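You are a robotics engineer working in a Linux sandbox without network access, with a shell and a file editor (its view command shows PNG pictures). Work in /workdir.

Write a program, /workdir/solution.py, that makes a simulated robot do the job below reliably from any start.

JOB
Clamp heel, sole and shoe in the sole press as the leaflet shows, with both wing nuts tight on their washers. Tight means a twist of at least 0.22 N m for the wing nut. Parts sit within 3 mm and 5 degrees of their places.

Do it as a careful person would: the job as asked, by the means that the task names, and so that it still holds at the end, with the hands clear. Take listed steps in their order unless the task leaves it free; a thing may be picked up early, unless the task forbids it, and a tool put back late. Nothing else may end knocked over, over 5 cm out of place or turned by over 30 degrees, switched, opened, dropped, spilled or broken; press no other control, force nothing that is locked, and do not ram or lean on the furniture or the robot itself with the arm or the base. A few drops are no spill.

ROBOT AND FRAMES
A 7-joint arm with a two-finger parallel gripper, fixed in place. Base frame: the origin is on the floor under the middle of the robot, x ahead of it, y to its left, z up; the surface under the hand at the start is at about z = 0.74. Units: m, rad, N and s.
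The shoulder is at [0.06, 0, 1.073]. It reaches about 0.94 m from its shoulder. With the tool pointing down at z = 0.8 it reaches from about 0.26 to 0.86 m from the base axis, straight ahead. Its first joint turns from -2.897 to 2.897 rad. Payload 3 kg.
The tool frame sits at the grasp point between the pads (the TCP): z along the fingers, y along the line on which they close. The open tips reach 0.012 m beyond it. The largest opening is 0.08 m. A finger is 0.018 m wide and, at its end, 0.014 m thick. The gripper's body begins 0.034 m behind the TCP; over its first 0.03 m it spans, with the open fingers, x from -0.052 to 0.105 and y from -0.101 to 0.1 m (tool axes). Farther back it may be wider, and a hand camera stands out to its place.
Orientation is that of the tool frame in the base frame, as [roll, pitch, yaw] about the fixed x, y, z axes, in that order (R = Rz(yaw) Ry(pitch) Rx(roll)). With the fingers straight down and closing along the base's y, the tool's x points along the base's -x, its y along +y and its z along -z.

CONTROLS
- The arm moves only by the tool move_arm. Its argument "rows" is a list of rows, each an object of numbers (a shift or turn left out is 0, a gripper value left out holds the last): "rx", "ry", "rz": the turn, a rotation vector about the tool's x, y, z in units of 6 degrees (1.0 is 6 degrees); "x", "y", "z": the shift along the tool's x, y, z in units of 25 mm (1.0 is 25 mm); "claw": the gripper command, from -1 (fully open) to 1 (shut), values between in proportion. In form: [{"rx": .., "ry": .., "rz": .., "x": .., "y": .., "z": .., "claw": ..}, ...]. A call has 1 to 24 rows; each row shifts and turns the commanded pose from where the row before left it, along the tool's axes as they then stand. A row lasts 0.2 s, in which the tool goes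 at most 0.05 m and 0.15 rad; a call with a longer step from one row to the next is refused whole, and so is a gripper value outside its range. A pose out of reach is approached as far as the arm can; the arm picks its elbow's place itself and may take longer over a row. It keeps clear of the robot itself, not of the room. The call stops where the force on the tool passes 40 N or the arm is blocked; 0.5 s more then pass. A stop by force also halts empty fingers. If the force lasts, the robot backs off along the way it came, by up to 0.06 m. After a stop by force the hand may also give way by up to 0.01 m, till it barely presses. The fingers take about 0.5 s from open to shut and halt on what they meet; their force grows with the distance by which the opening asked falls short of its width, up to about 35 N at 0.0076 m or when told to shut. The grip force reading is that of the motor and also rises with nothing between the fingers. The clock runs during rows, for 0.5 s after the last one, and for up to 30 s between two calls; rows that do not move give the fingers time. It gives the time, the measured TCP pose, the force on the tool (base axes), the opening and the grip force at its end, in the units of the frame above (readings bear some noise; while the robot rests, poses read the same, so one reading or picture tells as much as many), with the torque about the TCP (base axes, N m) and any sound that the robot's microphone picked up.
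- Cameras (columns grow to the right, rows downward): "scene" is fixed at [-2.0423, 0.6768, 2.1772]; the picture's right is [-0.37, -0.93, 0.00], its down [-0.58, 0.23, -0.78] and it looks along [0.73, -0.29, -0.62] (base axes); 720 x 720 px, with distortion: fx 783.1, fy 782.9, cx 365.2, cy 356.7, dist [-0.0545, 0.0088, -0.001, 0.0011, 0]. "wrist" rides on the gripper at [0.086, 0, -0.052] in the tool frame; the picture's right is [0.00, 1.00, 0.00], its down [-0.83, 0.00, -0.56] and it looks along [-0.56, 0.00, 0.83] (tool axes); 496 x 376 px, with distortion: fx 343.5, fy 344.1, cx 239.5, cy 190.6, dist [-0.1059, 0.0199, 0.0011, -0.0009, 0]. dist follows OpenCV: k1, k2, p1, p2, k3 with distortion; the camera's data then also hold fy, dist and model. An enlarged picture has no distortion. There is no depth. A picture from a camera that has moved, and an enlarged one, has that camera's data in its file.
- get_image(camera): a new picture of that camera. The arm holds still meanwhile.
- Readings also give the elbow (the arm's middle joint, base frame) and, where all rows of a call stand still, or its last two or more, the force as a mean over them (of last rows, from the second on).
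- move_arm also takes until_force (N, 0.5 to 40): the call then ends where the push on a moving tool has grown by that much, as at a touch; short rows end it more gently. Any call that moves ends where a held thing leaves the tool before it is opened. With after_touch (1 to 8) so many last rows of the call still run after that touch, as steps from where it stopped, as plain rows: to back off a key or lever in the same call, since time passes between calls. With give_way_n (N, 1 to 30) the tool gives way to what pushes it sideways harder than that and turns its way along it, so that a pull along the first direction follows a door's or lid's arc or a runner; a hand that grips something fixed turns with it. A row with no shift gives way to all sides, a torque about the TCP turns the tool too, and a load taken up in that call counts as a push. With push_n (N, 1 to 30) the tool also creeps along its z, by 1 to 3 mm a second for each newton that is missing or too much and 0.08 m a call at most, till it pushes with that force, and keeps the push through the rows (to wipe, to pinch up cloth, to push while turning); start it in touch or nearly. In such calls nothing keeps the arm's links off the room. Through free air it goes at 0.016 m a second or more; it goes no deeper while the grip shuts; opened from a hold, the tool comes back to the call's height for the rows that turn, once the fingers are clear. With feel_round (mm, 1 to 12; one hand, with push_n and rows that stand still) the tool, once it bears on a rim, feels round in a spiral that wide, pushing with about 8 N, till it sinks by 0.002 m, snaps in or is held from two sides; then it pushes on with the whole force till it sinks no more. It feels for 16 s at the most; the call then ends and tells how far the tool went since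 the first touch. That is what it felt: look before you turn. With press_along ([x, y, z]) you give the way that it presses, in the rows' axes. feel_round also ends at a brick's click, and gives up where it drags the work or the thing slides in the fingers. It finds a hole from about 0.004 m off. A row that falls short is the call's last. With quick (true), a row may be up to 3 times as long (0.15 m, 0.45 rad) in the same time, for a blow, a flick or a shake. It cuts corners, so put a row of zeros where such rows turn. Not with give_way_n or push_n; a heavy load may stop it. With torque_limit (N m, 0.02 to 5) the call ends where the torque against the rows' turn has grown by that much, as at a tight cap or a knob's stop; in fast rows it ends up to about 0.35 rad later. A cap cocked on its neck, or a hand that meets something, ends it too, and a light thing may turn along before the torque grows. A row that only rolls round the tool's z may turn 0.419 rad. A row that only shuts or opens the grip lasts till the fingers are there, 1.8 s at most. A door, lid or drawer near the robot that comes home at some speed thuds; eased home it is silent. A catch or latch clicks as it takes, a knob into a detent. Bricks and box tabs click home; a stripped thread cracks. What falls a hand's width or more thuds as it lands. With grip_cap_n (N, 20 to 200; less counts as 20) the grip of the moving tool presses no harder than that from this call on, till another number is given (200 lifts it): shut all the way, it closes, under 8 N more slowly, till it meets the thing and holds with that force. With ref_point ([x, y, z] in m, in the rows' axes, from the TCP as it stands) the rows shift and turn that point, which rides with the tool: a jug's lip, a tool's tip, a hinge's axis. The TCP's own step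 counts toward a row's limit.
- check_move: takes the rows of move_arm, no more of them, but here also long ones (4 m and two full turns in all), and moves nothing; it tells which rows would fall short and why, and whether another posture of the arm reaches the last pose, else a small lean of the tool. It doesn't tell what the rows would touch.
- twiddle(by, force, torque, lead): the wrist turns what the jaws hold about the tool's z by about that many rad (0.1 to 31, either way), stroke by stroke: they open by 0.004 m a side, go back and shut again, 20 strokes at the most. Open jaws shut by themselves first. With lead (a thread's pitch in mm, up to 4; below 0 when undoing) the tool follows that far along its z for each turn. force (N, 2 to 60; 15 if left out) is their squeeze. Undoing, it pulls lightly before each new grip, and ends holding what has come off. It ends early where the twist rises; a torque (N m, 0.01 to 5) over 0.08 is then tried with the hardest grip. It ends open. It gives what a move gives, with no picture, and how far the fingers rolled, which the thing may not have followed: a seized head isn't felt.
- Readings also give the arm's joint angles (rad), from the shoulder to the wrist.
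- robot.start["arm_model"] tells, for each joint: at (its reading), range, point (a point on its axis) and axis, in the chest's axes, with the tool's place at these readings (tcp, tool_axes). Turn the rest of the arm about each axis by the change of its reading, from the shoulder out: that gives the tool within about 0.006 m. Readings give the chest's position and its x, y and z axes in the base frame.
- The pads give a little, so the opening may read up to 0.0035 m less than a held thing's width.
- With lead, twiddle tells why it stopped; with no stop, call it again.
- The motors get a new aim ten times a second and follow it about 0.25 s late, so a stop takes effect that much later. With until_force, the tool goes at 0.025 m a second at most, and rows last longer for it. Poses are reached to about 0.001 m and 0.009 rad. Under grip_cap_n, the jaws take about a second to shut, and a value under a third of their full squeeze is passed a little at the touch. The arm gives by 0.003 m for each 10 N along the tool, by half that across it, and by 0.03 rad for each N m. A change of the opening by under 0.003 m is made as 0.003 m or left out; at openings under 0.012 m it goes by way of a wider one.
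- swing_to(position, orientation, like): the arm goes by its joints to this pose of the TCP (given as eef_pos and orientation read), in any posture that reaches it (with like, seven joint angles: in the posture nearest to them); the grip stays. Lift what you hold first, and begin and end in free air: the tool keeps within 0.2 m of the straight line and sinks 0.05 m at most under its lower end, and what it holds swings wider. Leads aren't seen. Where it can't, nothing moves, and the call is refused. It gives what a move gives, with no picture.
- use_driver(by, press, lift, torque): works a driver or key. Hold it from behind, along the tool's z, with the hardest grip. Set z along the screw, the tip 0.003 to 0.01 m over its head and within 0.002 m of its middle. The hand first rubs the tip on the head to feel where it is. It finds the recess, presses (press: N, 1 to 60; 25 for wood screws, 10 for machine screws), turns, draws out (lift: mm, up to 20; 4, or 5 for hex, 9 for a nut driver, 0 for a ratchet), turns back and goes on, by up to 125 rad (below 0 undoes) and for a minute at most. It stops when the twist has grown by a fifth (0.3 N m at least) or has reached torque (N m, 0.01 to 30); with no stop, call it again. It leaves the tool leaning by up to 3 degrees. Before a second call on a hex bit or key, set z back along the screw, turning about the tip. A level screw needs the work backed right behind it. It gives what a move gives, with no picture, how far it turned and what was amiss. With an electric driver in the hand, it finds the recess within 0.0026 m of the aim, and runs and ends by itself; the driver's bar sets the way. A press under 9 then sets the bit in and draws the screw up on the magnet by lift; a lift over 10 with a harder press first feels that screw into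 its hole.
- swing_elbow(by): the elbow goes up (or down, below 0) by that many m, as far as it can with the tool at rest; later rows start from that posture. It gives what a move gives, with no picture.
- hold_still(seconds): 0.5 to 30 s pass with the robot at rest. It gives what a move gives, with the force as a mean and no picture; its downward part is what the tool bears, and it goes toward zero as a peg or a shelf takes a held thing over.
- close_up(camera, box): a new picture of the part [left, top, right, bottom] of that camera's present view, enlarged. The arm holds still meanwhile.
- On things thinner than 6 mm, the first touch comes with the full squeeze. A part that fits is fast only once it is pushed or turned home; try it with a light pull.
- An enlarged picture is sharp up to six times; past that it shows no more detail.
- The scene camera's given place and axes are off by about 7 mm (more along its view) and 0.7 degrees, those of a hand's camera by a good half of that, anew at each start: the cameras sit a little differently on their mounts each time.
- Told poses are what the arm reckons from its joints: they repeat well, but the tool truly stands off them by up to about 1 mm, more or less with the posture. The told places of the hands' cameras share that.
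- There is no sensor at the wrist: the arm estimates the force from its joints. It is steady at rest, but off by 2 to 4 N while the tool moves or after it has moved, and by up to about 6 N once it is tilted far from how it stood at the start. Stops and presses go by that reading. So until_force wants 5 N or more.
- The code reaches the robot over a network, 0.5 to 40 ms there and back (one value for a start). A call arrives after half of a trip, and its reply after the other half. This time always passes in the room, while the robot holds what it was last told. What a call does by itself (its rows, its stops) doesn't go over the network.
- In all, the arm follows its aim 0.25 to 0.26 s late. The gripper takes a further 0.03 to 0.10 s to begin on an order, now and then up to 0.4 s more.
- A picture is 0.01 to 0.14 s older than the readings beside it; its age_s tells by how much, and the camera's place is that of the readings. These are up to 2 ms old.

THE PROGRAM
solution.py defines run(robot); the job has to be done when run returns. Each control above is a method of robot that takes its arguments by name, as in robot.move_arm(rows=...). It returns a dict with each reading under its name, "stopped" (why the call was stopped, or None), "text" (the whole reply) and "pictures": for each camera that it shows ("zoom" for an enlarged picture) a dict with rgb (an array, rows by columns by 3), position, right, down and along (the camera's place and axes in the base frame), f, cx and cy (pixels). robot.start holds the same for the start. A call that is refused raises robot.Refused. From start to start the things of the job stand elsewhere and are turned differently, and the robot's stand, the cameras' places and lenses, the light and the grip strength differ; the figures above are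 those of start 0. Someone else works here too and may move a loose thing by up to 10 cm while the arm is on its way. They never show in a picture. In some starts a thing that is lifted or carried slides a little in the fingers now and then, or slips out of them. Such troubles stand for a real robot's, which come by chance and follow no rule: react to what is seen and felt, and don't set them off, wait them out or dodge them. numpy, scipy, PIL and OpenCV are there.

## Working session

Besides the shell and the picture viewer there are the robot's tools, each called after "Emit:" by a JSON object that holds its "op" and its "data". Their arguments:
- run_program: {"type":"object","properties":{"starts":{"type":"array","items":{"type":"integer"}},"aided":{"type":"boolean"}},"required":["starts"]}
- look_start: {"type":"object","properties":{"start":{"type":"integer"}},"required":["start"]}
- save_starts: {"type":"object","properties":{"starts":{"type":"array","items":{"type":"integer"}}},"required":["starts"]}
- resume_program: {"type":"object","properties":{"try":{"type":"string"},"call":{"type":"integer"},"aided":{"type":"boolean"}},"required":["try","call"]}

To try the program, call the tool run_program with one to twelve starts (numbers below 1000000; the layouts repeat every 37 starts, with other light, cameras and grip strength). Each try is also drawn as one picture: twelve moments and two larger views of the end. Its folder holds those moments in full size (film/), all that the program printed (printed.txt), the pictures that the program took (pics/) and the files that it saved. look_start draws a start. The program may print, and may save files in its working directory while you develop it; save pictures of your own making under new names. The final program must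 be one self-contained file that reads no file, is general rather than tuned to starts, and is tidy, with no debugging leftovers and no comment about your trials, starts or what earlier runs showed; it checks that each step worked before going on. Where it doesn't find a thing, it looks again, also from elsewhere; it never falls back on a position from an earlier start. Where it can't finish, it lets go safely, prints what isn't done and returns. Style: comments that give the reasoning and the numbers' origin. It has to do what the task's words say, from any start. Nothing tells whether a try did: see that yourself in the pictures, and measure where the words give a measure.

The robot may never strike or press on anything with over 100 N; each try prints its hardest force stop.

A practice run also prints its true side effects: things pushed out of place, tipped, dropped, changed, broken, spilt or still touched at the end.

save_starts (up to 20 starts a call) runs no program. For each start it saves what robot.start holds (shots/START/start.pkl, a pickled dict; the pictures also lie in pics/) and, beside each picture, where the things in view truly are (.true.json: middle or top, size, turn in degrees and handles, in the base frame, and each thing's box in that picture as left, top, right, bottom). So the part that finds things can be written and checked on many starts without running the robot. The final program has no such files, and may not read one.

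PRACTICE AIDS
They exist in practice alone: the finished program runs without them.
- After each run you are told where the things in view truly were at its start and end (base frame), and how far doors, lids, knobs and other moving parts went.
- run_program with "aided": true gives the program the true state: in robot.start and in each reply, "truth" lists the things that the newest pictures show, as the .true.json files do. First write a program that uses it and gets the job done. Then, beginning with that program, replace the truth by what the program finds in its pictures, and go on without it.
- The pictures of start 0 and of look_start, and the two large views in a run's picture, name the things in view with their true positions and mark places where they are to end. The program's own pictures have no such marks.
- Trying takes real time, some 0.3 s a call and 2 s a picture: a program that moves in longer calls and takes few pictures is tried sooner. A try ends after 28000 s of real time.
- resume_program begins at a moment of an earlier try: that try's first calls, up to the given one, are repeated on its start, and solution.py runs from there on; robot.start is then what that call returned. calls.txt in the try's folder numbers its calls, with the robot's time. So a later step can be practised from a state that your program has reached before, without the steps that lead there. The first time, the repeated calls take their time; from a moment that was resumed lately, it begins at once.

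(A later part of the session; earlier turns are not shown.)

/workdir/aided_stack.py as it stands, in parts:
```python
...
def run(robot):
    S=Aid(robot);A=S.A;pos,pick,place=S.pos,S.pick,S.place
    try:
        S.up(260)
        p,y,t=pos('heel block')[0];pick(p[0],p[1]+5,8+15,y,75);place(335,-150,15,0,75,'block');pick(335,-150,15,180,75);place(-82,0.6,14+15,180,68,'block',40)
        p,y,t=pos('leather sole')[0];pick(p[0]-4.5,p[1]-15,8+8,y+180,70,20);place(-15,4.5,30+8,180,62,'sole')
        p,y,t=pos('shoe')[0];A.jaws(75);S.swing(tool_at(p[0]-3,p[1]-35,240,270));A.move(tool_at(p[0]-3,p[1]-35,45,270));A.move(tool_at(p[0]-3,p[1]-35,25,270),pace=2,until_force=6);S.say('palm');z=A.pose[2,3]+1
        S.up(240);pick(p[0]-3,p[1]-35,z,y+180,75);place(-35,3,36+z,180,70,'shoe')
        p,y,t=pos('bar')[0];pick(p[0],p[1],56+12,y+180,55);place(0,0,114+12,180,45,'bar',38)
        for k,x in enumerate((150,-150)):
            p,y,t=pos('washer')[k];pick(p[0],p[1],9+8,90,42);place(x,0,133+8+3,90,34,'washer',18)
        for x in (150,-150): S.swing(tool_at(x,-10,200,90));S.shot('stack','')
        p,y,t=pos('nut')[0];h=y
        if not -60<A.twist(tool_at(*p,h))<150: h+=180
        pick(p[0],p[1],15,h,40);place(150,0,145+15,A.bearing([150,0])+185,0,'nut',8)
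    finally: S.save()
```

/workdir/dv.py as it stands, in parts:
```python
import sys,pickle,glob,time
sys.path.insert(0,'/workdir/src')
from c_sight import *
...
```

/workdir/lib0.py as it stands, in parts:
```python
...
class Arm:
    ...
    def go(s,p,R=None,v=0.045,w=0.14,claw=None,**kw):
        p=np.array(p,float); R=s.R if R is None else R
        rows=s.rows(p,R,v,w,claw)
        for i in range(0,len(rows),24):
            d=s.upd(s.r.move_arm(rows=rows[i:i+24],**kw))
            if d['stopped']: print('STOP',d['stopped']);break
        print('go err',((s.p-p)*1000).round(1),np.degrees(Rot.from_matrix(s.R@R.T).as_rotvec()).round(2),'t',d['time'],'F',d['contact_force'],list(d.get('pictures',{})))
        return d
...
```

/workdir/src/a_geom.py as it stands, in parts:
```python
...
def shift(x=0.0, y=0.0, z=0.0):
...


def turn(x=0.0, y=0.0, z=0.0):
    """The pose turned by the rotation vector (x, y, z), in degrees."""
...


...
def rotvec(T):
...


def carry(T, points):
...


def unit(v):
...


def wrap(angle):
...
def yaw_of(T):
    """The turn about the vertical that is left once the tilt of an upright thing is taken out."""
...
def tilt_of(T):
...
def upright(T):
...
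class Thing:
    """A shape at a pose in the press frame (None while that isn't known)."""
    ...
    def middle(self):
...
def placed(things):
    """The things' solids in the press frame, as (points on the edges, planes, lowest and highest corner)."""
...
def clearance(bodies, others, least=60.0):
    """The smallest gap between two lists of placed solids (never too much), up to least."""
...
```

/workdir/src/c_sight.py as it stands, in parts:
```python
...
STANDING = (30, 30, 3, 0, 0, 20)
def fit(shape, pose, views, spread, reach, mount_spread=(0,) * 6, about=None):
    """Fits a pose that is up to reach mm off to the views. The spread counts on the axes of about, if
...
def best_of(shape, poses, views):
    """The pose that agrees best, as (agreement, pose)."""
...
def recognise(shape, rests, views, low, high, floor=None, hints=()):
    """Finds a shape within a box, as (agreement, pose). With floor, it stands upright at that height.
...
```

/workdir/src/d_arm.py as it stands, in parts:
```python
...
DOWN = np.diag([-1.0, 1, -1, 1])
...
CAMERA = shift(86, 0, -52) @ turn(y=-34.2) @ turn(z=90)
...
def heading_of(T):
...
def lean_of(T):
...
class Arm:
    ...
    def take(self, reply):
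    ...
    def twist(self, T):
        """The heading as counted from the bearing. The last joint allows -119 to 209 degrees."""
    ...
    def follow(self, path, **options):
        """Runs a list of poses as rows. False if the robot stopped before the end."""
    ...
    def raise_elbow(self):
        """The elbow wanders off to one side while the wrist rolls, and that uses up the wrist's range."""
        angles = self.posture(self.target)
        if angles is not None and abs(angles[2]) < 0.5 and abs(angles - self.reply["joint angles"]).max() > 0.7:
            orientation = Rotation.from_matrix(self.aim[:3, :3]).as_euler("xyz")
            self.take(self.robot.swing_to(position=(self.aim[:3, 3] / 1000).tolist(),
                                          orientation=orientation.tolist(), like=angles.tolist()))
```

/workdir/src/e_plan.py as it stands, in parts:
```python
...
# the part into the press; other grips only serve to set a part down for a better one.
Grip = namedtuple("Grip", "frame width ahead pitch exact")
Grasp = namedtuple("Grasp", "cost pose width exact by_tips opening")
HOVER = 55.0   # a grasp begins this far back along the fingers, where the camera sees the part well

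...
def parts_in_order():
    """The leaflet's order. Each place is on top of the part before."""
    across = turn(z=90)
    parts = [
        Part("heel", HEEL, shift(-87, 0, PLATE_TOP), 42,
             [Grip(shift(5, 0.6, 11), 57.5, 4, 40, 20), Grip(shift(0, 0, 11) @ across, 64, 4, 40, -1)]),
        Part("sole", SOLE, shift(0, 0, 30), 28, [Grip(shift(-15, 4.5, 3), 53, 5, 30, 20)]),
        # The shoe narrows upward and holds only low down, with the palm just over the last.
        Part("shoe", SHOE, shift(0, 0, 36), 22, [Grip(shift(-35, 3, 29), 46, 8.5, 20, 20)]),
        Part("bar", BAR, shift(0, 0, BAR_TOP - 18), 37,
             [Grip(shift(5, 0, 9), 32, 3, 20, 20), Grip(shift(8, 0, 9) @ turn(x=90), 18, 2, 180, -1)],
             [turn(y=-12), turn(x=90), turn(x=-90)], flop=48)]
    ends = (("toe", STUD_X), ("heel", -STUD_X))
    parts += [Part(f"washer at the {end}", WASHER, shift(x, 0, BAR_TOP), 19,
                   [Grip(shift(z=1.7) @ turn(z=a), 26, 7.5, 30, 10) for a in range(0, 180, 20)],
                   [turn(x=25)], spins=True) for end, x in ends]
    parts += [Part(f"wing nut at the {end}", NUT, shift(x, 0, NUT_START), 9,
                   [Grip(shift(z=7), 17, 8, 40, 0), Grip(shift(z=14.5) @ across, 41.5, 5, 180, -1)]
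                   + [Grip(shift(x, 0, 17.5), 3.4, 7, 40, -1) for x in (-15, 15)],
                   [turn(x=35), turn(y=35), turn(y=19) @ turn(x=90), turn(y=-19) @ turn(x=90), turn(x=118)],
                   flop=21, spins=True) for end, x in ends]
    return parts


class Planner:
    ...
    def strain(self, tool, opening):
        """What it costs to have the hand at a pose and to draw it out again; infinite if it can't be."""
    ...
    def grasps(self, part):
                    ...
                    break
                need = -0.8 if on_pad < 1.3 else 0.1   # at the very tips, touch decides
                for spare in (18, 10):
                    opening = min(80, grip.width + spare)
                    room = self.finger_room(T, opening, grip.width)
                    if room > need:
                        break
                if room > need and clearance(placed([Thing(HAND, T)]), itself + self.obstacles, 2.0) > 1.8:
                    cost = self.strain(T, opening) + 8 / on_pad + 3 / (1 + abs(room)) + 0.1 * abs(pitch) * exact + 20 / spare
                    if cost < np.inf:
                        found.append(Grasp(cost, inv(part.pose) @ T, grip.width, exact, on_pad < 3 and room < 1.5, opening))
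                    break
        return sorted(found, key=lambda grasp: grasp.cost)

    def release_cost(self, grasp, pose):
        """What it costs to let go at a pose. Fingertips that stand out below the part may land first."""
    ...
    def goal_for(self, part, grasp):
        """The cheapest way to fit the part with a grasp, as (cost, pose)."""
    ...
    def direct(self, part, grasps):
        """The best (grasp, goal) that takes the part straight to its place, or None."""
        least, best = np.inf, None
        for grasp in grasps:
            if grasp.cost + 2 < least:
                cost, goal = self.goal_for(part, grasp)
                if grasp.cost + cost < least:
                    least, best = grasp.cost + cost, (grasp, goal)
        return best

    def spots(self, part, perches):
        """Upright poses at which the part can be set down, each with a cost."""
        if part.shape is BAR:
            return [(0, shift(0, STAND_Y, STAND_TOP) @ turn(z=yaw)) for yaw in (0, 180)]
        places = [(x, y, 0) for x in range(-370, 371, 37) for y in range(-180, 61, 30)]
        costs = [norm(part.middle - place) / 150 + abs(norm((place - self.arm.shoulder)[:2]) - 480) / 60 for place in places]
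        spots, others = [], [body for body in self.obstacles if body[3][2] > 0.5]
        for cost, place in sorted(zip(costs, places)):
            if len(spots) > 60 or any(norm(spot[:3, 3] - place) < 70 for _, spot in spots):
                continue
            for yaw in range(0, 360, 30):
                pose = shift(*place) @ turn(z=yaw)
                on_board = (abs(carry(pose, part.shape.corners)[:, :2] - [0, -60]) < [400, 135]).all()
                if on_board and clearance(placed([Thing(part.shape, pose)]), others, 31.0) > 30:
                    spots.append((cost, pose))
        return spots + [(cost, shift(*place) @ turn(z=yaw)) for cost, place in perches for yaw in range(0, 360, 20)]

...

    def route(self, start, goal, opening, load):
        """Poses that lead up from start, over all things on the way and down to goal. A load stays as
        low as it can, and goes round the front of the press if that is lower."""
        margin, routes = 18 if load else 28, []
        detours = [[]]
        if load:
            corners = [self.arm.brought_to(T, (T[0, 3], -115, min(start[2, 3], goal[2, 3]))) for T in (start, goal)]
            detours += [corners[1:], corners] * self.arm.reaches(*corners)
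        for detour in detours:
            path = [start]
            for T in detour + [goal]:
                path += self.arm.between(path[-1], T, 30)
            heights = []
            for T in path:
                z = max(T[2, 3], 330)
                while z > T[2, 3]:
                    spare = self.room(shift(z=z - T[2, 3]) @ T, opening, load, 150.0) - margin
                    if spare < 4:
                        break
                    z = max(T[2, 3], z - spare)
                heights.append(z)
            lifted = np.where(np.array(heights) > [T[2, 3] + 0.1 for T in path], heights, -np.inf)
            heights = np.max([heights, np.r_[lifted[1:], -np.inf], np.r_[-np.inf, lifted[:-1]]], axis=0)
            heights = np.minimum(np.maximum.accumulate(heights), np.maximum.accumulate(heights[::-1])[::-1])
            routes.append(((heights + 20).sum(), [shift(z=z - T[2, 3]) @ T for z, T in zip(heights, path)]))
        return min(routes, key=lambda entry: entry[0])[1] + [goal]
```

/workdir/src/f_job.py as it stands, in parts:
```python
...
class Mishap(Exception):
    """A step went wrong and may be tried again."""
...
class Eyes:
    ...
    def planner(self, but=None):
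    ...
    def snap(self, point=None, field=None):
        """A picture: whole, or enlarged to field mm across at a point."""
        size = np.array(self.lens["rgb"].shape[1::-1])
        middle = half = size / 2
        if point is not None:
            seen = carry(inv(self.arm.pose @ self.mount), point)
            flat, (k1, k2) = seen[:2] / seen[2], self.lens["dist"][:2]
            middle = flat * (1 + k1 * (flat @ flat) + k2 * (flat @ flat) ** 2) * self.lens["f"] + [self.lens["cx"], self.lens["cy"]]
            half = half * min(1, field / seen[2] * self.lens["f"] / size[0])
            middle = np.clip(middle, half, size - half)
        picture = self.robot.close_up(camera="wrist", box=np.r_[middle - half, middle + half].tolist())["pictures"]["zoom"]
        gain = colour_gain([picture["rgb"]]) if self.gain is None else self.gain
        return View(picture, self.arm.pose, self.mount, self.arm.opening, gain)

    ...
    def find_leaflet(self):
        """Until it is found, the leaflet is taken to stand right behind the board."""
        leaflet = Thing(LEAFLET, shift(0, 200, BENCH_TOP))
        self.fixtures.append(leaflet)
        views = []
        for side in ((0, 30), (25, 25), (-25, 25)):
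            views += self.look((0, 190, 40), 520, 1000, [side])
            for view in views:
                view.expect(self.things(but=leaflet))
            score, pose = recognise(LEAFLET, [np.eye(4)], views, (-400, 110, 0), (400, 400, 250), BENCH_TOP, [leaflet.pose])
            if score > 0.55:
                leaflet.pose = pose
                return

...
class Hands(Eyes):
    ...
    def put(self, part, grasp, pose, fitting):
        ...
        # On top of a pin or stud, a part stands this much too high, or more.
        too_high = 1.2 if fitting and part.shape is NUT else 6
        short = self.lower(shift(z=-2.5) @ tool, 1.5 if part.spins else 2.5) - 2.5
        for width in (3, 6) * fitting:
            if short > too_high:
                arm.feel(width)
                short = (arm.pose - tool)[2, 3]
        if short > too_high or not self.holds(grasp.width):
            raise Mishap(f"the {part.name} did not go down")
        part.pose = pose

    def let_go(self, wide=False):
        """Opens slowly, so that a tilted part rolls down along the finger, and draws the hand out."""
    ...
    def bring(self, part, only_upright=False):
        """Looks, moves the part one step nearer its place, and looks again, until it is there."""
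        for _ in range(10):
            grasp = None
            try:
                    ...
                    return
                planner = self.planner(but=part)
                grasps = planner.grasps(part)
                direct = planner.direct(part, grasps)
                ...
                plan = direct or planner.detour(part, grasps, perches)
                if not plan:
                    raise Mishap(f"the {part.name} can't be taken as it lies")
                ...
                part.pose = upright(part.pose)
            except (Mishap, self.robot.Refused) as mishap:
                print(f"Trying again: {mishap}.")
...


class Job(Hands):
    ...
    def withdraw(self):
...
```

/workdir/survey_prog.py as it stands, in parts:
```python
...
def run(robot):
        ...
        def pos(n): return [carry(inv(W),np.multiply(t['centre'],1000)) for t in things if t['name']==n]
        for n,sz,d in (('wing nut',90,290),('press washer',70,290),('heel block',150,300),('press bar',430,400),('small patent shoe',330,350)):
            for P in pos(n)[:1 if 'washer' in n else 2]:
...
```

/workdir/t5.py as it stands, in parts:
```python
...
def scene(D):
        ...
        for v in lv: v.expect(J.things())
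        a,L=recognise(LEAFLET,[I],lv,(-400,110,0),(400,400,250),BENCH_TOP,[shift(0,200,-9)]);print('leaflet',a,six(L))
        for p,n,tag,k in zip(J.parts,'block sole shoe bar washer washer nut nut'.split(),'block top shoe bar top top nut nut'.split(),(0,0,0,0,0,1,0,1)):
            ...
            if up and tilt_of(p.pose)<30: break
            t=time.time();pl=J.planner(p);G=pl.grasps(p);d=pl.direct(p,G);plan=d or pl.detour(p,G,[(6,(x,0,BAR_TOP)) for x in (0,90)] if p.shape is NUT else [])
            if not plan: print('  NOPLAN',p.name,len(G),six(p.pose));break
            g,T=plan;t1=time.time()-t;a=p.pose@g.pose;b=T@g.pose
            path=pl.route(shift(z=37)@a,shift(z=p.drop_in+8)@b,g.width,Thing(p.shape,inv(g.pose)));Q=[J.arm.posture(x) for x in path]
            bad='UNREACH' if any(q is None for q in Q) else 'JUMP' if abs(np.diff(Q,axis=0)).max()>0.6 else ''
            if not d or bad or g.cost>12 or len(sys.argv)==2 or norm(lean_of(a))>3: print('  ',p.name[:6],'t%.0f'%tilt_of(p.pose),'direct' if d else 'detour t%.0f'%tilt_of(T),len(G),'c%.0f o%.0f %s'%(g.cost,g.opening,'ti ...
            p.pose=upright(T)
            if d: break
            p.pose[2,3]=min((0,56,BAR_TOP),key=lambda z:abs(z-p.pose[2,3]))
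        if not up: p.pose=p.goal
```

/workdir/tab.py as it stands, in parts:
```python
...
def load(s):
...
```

```bash
cd /workdir && python - <<'E'
s=open('src/e_plan.py').read()
s=s.replace('Grip = namedtuple("Grip", "frame width ahead pitch exact")','Grip = namedtuple("Grip", "frame width ahead pitch exact cost", defaults=(-1, 0))')
s=s.replace('''             [Grip(shift(5, 0, 9), 32, 3, 20, 20), Grip(shift(8, 0, 9) @ turn(x=90), 18, 2, 180, -1)],''',
'''             [Grip(shift(x, 0, 9), 32, 3, 20, 20, abs(x - 5) / 5) for x in (5, -25, 35)]
             + [Grip(shift(x, 0, 9) @ turn(x=90), 18, 2, 180, cost=abs(x - 5) / 5) for x in (5, -24, 42)],''')
s=s.replace("64, 4, 40, -1)","64, 4, 40, cost=3)").replace("41.5, 5, 180, -1)","41.5, 5, 180, cost=4)").replace("3.4, 7, 40, -1)","3.4, 7, 40, cost=2)")
s=s.replace("cost = self.strain(T, opening) + 8","cost = grip.cost + self.strain(T, opening) + 8")
a=s.index("    def spots(");b=s.index("    def route(")
s=s[:a]+'''    def spots(self, part, attitude, count):
        """Free poses on the board for a part in that attitude, each with a cost. The best are near the
        part and at an easy reach."""
        attitude = shift(z=-carry(attitude, part.shape.corners)[:, 2].min()) @ attitude
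        places = [(x, y, 0) for x in range(-370, 371, 37) for y in range(-150, 61, 30)]
        costs = [norm(part.middle - place) / 200 + abs(norm((place - self.arm.shoulder)[:2]) - 480) / 60 for place in places]
        spots, others = [], [body for body in self.obstacles if body[3][2] > 0.5]
        for cost, place in sorted(zip(costs, places)):
            if len(spots) < count and all(norm(spot[:3, 3] - place) > 70 for _, spot in spots):
                for yaw in range(0, 360, 30):
                    there = Thing(part.shape, shift(*place) @ turn(z=yaw) @ attitude)
                    on_board = (abs(carry(there.pose, part.shape.corners)[:, :2] - [0, -60]) < [410, 150]).all()
                    if on_board and clearance(placed([there]), others, 31.0) > 30:
                        spots.append((cost, there.pose))
        return spots

    def set_down(self, part, grasps, spots, flop, next_cost):
        """The cheapest way to one of the spots, counting what the next step from there costs."""
        options, base = [], part.shape.solids[0].corners
        for grasp in grasps[:60]:
            away = unit(grasp.pose[:3, 2] * [1, 1, 0])
            edge = away * (base @ away).max()
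            for tilt in np.linspace(0, flop, 7) if flop and grasp.pose[2, 2] > -0.85 else (0,):
                tipped = shift(*edge) @ turn(*(tilt * np.cross([0, 0, 1], away))) @ shift(*-edge)
                for cost, spot in spots:
                    cost += grasp.cost + 12 * (tilt / max(flop, 1)) ** 2
                    tool = spot @ tipped @ grasp.pose
                    if tilt_of(tool @ DOWN) < 85 and carry(tool, HAND.corners)[:, 2].min() > 2:
                        options.append((cost + 0.1 * tilt_of(tool @ DOWN), cost, grasp, spot @ tipped, spot))
        best, after = NO_PLAN, {}
        for bound, cost, grasp, pose, spot in sorted(options, key=lambda entry: entry[0])[:4000]:
            if bound + 2 + after.get(id(spot), min(after.values(), default=0)) < best.cost - 1 or best is NO_PLAN:
                cost += self.release_cost(grasp, pose) if after.get(id(spot), 0) < np.inf else np.inf
                if cost < np.inf and id(spot) not in after:
                    there = copy(part)
                    there.pose = spot
                    after[id(spot)] = next_cost(there, self.grasps(there)).cost
                if cost + after.get(id(spot), 0) < best.cost:
                    best = Plan(cost + after[id(spot)], grasp, pose, spot)
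        return best

    def detour(self, part, grasps):
        """Sets the part upright where a direct move can follow. The hand may have to lean far for that,
        which it can only do high up: the bar has its stands, a nut the top of the fitted bar."""
        if part.shape is BAR:
            spots = [(0, shift(0, STAND_Y, STAND_TOP) @ turn(z=yaw)) for yaw in (0, 180)]
        else:
            spots = self.spots(part, np.eye(4), 60)
        if part.shape is NUT and tilt_of(part.pose) > 60:
            spots += [(6, shift(x, 0, BAR_TOP) @ turn(z=yaw)) for x in (0, 90) for yaw in range(0, 360, 15)]
        return self.set_down(part, grasps, spots, part.flop, self.direct)

    def plan(self, part):
        """The next move for a part: to its place, else to stand it up for a better grasp, else, as it
        lies, out into the open."""
        grasps = self.grasps(part)
        plan = self.direct(part, grasps)
        if plan.cost > 20:
            plan = min(plan, self.detour(part, grasps), key=lambda plan: plan.cost + 8 * (plan.rest is not None))
        if plan is NO_PLAN:
            spots = self.spots(part, shift(*-part.pose[:3, 3]) @ part.pose, 20)
            plan = self.set_down(part, grasps, spots, 0, self.detour)
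        return plan

'''+s[b:]
s=s.replace('''        """The best (grasp, goal) that takes the part straight to its place, or None."""
        least, best = np.inf, None
        for grasp in grasps:
            if grasp.cost + 2 < least:
                cost, goal = self.goal_for(part, grasp)
                if grasp.cost + cost < least:
                    least, best = grasp.cost + cost, (grasp, goal)
''','''        """The best way to take the part straight to its place."""
        best = NO_PLAN
        for grasp in grasps:
            if grasp.cost + 2.5 < best.cost:
                cost, goal = self.goal_for(part, grasp)
                if grasp.cost + cost < best.cost:
                    best = Plan(grasp.cost + cost, grasp, goal, None)
''')
s=s.replace('''HOVER = 55.0''','''# A plan takes a part with a grasp and lets it go at a pose, from which it settles at rest (None: its place).
Plan = namedtuple("Plan", "cost grasp pose rest")
NO_PLAN = Plan(np.inf, None, None, None)
HOVER = 55.0''')
open('src/e_plan.py','w').write(s)

s=open('src/f_job.py').read()
a=s.index("                planner = self.planner(but=part)\n                grasps");b=s.index("            except (Mishap, self.robot.Refused)")
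s=s[:a]+'''                _, grasp, pose, rest = self.planner(but=part).plan(part)
                if not grasp:
                    raise Mishap(f"the {part.name} can't be taken as it lies")
                self.pick(part, grasp)
                self.put(part, grasp, pose, fitting=rest is None)
                part.pose = pose if rest is None else rest
                if rest is None and part.shape is NUT:
                    self.start_thread(part)
                self.let_go(wide=tilt_of(inv(pose) @ part.pose) > 3)
'''+s[b:]
s=s.replace('''did not go down")
        part.pose = pose
''','''did not go down")
''')
s=s.replace('''            score, pose = recognise(LEAFLET, [np.eye(4)], views, (-400, 110, 0), (400, 400, 250), BENCH_TOP, [leaflet.pose])
            if score > 0.55:''','''            poses = [fit(LEAFLET, shift(x, 250, BENCH_TOP), views, STANDING, 70) for x in (-100, 0, 100)]
            score, pose = best_of(LEAFLET, poses, views)
            if score > 0.55:''')
open('src/f_job.py','w').write(s)
s=open('t5.py').read()
s=s.replace("a,L=recognise(LEAFLET,[I],lv,(-400,110,0),(400,400,250),BENCH_TOP,[shift(0,200,-9)])","a,L=best_of(LEAFLET,[fit(LEAFLET,shift(x,250,-9),lv,STANDING,70) for x in (-100,0,100)],lv)")
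s=s.replace("d=pl.direct(p,G);plan=d or pl.detour(p,G,[(6,(x,0,BAR_TOP)) for x in (0,90)] if p.shape is NUT else [])","plan=pl.plan(p);d=plan.rest is None").replace("if not plan:","if not plan.grasp:").replace("g,T=plan;","g,T=plan[1:3];").replace("p.pose=upright(T)","p.pose=T if d else plan.rest").replace("            p.pose[2,3]=min((0,56,BAR_TOP),key=lambda z:abs(z-p.pose[2,3]))\n","").replace("(g.cost,g.opening","(plan.cost,g.opening")
open('t5.py','w').write(s)
E
cat > harness.py <<'E'
import sys; sys.path.insert(0,"/workdir/src")
import pickle,time,traceback,os
import f_job
from f_job import *
np.set_printoptions(precision=1,suppress=True,linewidth=200)
TN={'heel':'heel block','sole':'leather sole','shoe':'small patent shoe','bar':'press bar','washer':'press washer','wing':'wing nut'}
def six(T): return None if T is None else '(%.1f %.1f %.1f y%.1f t%.1f)'%(*T[:3,3],np.degrees(np.arctan2(T[1,0],T[0,0])),tilt_of(T))
class Spy:
    def __init__(s,r,n=0): s.r=r;s.start=r.start;s.Refused=r.Refused;s.n=n;s.truth=[];s.time=0
    def __getattr__(s,k):
        def f(**a):
            s.n+=1
            try: d=getattr(s.r,k)(**a)
            except s.r.Refused as e: print('   REFUSED',k,str(e)[:150]);raise
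            if k=='close_up': s.truth=d.get('truth',[])
            else:
                s.time=d.get('time',s.time)
                if d.get('stopped') and 'as was asked' not in d['stopped']: print('   #%d STOP'%s.n,d['stopped'][:110])
                if norm(d.get('contact_force',0))>15: print('   #%d FORCE'%s.n,d['contact_force'])
            return d
        return f
class Dev(Job):
    def __init__(s,robot,n=0): super().__init__(Spy(robot,n));s.L=[];s.tag='';s.states={}
    def say(s,*a): print('#%d %.0fs v%d'%(s.robot.n,s.robot.time,len(s.L)),*a)
    def state(s): A=s.arm;return '%s h%.1f F%s M%.2f o%.1f q3 %.1f'%(A.pose[:3,3],heading_of(A.pose),np.array(A.reply['contact_force']),A.torque,A.opening,A.reply['joint angles'][2])
    def err(s,part,pose=None):
        pose=part.pose if pose is None else pose
        T=[(carry(inv(s.arm.frame),np.multiply(t['centre'],1000)),wrap(t['yaw']-yaw_of(s.arm.frame)),t['tilt']) for t in s.robot.truth if t['name']==TN[part.name.split()[0]]]
        if not T: return ''
        if pose is None: return 'truly %s'%[(p.round().tolist(),round(y),t) for p,y,t in T]
        c=carry(pose,part.shape.middle);p,y,t=min(T,key=lambda q:norm(q[0]-c));return 'truth-%s y%.0f t%d'%(p-c,y,t)
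    def snap(s,*a):
        v=super().snap(*a);s.L.append(dict(tag=s.tag,n=s.robot.n,pic=dict(rgb=v.rgb,f=v.f,cx=v.centre[0]+.5,cy=v.centre[1]+.5),told=s.arm.told,opening=v.opening,truth=s.robot.truth,W=s.arm.frame,poses=[t.pose for t in s.fixtures+s.parts],load=s.load and s.load.pose));return v
    def keep(s): s.states[s.robot.n]=dict(W=s.arm.frame,aim=s.arm.aim,mount=s.mount,gain=s.gain,fix=[t.pose for t in s.fixtures],parts=[(p.pose,p.fitted) for p in s.parts])
    def restore(s,run,n):
        D=pickle.load(open('/workdir/runs/%s/rec.pkl'%run,'rb'));d=D['states'][n];s.arm.frame=d['W'];s.arm.aim=d['aim'];s.mount=d['mount'];s.gain=d['gain']
        s.fixtures=[Thing(a,b) for a,b in zip((PRESS,BOARD,LEAFLET),d['fix'])]
        for p,(T,f) in zip(s.parts,d['parts']): p.pose=T;p.fitted=f
    def calibrate(s,p): s.tag='cal';r=super().calibrate(p);s.say('cal',r,six(s.arm.frame),(inv(CAMERA)@s.mount)[:3,3]);return r
    def find_leaflet(s): s.tag='leaflet';super().find_leaflet();s.say('leaflet',six(s.fixtures[-1].pose),[(carry(inv(s.arm.frame),np.multiply(t['centre'],1000)),round(wrap(t['yaw']-yaw_of(s.arm.frame)))) for t in s.robot.truth if 'leaf' in t['name']])
    def survey(s,*a): s.tag='survey';super().survey(*a);s.say('survey',[None if p.pose is None else p.middle[:2].round().astype(int).tolist() for p in s.parts])
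    def inspect(s,p,*a): s.tag='inspect '+p.name;r=super().inspect(p,*a);s.say('inspect',p.name,r,'%.2f'%LAST[0],six(p.pose),s.err(p));return r
    def refit_press(s,*a,**k): W=s.arm.frame;super().refit_press(*a,**k);s.say('  refit',six(inv(W)@s.arm.frame))
    def locate(s,p): s.keep();s.say('LOCATE',p.name);return super().locate(p)
    def pick(s,p,g):
        s.tag='pick '+p.name;T=p.pose@g.pose;s.say('pick w%.0f c%.0f tw%.0f ln%.0f'%(g.width,g.cost,s.arm.twist(T),norm(lean_of(T))),'tips'*int(g.by_tips));B=p.pose;super().pick(p,g);s.say('  picked',(p.pose-B)[:3,3],s.state())
    def see_load(s,p,v): B=s.load.pose;super().see_load(p,v);s.say('  load',carry(s.load.pose,p.shape.middle)-carry(B,p.shape.middle),rotvec(s.load.pose@inv(B)),s.err(p,v[-1].tool@s.load.pose))
    def put(s,p,g,T,fitting):
        s.tag='put '+p.name;s.say('put',six(T),'ln%.0f'%norm(lean_of(T@g.pose)))
        try: super().put(p,g,T,fitting)
        finally: s.say('  down',s.load and six(s.arm.pose@s.load.pose),s.state())
    def start_thread(s,n): super().start_thread(n);s.say('  started',six(s.arm.pose@s.load.pose),s.state())
    def reach_nut(s,n): s.tag='reach';B=n.pose;super().reach_nut(n);s.say('  reach',six(n.pose),'dyaw %.0f'%(wrap(2*(yaw_of(n.pose)-yaw_of(B)))/2),s.err(n))
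    def leave_nut(s): s.say('  leave',s.state());super().leave_nut()
    def screw(s,n,*a,**k): s.keep();r=super().screw(n,*a,**k);s.say('screw',n.name[-4:],np.array(a),r);return r
    def gap_under(s,n,w): s.tag='gap';z=n.pose[2,3];r=super().gap_under(n,w);s.say('gap %.2f z %.2f expected %.2f'%(r,n.pose[2,3],z),s.err(n));return r
    def tighten(s,n):
        s.keep();M=[];o=s.arm.roll
        def roll(*a,**k): r=o(*a,**k);M.append(s.arm.torque);return r
        s.arm.roll=roll
        try: r=super().tighten(n)
        finally: del s.arm.roll
        s.say('tighten',n.name[-4:],r,M);return r
    def clamp(s): s.keep();s.say('CLAMP');super().clamp()
    def save(s): pickle.dump(dict(L=s.L,states=s.states,start=dict(s.robot.start),mount=s.mount,gain=s.gain),open('rec.pkl','wb'))
LAST=[0];_r=f_job.recognise
def rec(*a,**k): r=_r(*a,**k);LAST[0]=r[0];return r
f_job.recognise=rec
def go(robot,body=None,resume=None):
    if resume:
        D=pickle.load(open('/workdir/runs/%s/rec.pkl'%resume[0],'rb'));now=robot.start;spy=Spy(robot);spy.start=D['start'];robot=type('R',(),dict(start=D['start'],Refused=robot.Refused,__getattr__=lambda s,k,r=robot:getattr(r,k)))()
    J=Dev(robot,resume[1] if resume else 0)
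    if resume: J.arm.take(now if 'eef_pos' in now else J.robot.hold_still(seconds=0.5));J.restore(*resume)
    try: (body or Dev.work)(J);J.say('DONE')
    except (Stuck,Mishap) as e: J.say('NOT DONE',e)
    except Exception: print(traceback.format_exc()[-900:])
    finally: J.save()
    J.withdraw()
def quiet(robot,*a,**k):
    import contextlib
    with open('log.txt','w',buffering=1) as f,contextlib.redirect_stdout(f): go(robot,*a,**k)
    L=open('log.txt').read().splitlines();print('\n'.join([l for l in L if l.startswith('Trying')][:4]+L[-1:]))
E
cat > solution.py <<'E'
import sys; sys.path.insert(0,"/workdir")
from harness import *
def run(robot): quiet(robot)
E
rm /tmp/scene*.pkl
export OMP_NUM_THREADS=1 OPENBLAS_NUM_THREADS=1; (python t5.py 1 3 4 7 9 10 11 24 > /tmp/a 2>&1 & python t5.py 12 13 16 17 25 26 30 > /tmp/b 2>&1; wait; cat /tmp/a /tmp/b | grep -v "heel t.* direct" | sed 's/\(leaflet 0...\)[0-9]*/\1/' | cut -c1-130)
```

```text
leaflet 0.83 [  7.82 280.04  -6.68   0.     0.   -10.75]
START 1
   heel t0 detour t0 44 c18 o80  (260,10,24 tw119 ln0) (222,-120,15 tw3 ln0) top65  5.3/5.4s
   bar t0 direct 14 c10 o50  (-29,-201,63 tw96 ln10) (6,0,127 tw-88 ln10) top177 JUMP 1.2/1.4s
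   wing n t42 detour t4 15 c22 o35  (187,-231,9 tw40 ln2) (260,-90,16 tw-26 ln37) top46  4.8/4.9s
leaflet 0.28 [ -9.71 264.59  -5.62   0.     0.     6.42]
START 3
   sole t0 direct 2 c24 o71  (-370,-78,20 tw139 ln20) (-18,4,42 tw74 ln20) top186  0.6/0.7s
   wing n t0 detour t0 117 c19 o21  (275,-233,15 tw108 ln0) (207,-150,24 tw-87 ln0) top52  5.8/6.1s
   wing n t90 detour t7 16 c44 o60 tips (444,-13,4 tw124 ln10) (89,-1,154 tw130 ln73) top207  5.3/5.4s
leaflet 0.85 [  1.3  241.11  -6.81   0.     0.    -0.12]
START 4
   bar t90 detour t32 86 c24 o36  (45,-203,18 tw-17 ln10) (7,-180,88 tw-69 ln58) top139  7.2/7.4s
   wing n t8 detour t0 113 c19 o21  (421,13,18 tw81 ln7) (203,-150,24 tw125 ln3) top55  4.1/4.2s
leaflet 0.70 [ 73.22 224.93  -8.27   0.     0.    -1.26]
START 7
   bar t4 direct 30 c6 o50  (155,-152,66 tw105 ln4) (5,0,127 tw88 ln0) top180  0.7/0.8s
   wing n t90 detour t18 6 c56 o60 tips (-11,-247,2 tw185 ln0) (-1,1,154 tw54 ln73) top239  22.4/22.6s
   wing n t0 detour t0 14 c29 o60  (344,91,19 tw12 ln20) (186,-151,19 tw76 ln20) top127  6.1/6.3s
leaflet 0.84 [-77.45 274.13  -5.73   0.     0.   -13.04]
START 9
   wing n t38 detour t0 32 c21 o21  (295,-225,25 tw46 ln7) (239,-158,23 tw-78 ln31) top62  8.1/8.2s
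leaflet 0.86 [ -4.78 257.46  -5.13   0.     0.   -12.05]
START 10
   bar t90 detour t32 58 c25 o36  (-18,-155,17 tw61 ln10) (7,-180,88 tw-78 ln58) top181  3.1/3.3s
   wing n t11 detour t0 67 c18 o21  (237,-219,19 tw-2 ln0) (205,-149,24 tw-63 ln11) top56  7.0/7.1s
leaflet 0.56 [-21.62 278.17  -7.74   0.     0.     0.16]
START 11
   bar t90 detour t32 106 c26 o36  (9,-123,18 tw83 ln10) (7,-180,88 tw-93 ln58) top192  3.8/4.0s
   wing n t9 direct 110 c16 o27 tips (437,-132,10 tw119 ln9) (150,0,161 tw160 ln0) top181  2.6/2.7s
leaflet 0.86 [ 84.36 248.49  -5.82   0.     0.    -1.15]
START 24
   bar t90 detour t32 126 c25 o36  (-0,-100,17 tw98 ln10) (7,-180,88 tw-77 ln58) top192  3.7/3.9s
  NOPLAN heel 14 [ 230.03   20.34    8.57   13.18   -3.37 -151.02]
leaflet 0.84 [100.23 257.39  -6.85   0.     0.    -6.08]
START 12
   heel t0 detour t0 42 c17 o80  (259,9,24 tw112 ln0) (259,-120,15 tw-2 ln0) top73  5.6/5.7s
   bar t12 direct 21 c7 o50  (5,-129,48 tw86 ln12) (5,0,127 tw87 ln0) top181  0.6/0.7s
   wing n t118 detour t118 3 c67 o60  (302,124,5 tw18 ln12) (266,-120,14 tw-65 ln12) top62  134.3/134.6s
   wing n t118 detour t10 37 c45 o60 tips (276,-121,15 tw-64 ln48) (4,6,150 tw147 ln59) top231  10.3/10.8s
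leaflet 0.85 [ 86.6  270.57  -5.25   0.     0.     5.91]
START 13
   bar t90 detour t32 51 c24 o36  (-35,-160,17 tw59 ln10) (7,-180,88 tw91 ln58) top133  2.7/2.8s
   wing n t0 detour t0 77 c19 o21  (232,-170,25 tw45 ln0) (204,-150,24 tw104 ln0) top62  3.8/3.8s
   wing n t118 detour t118 3 c79 o60  (377,132,6 tw20 ln22) (259,-137,15 tw18 ln22) top43  6.5/6.6s
   wing n t118 detour t21 22 c58 o60 tips (259,-132,15 tw198 ln28) (-3,-3,153 tw127 ln69) top185  5.1/5.1s
leaflet 0.53 [ 76.36 273.05  -9.72   0.     0.    -2.25]
START 16
   wing n t0 detour t0 104 c18 o21  (391,-223,15 tw-19 ln0) (170,-150,24 tw105 ln0) top52  4.0/4.1s
leaflet 0.83 [-44.78 261.03  -5.38   0.     0.    -8.63]
START 17
   heel t9 detour t0 40 c18 o76  (226,29,22 tw80 ln5) (300,-149,15 tw-55 ln10) top125  2.0/2.2s
leaflet 0.83 [ 38.82 285.7   -5.37   0.     0.    -8.56]
START 25
   shoe t0 direct 2 c15 o64  (-236,-26,38 tw-24 ln20) (-32,3,74 tw79 ln20) top134  0.1/0.2s
leaflet 0.65 [ 40.43 260.65  -5.45   0.     0.     8.46]
START 26
   bar t90 detour t32 45 c32 o36  (161,-206,20 tw114 ln20) (20,-182,108 tw68 ln58) top153  3.2/3.3s
leaflet 0.86 [ -2.04 289.68  -5.07   0.     0.    -1.45]
START 30
   bar t90 detour t32 45 c36 o36  (74,-114,17 tw-96 ln10) (44,-181,92 tw82 ln58) top299  3.1/3.2s
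   wing n t118 detour t21 32 c60 o60 tips (462,-171,5 tw135 ln18) (87,3,155 tw51 ln79) top194  5.3/5.4s
```

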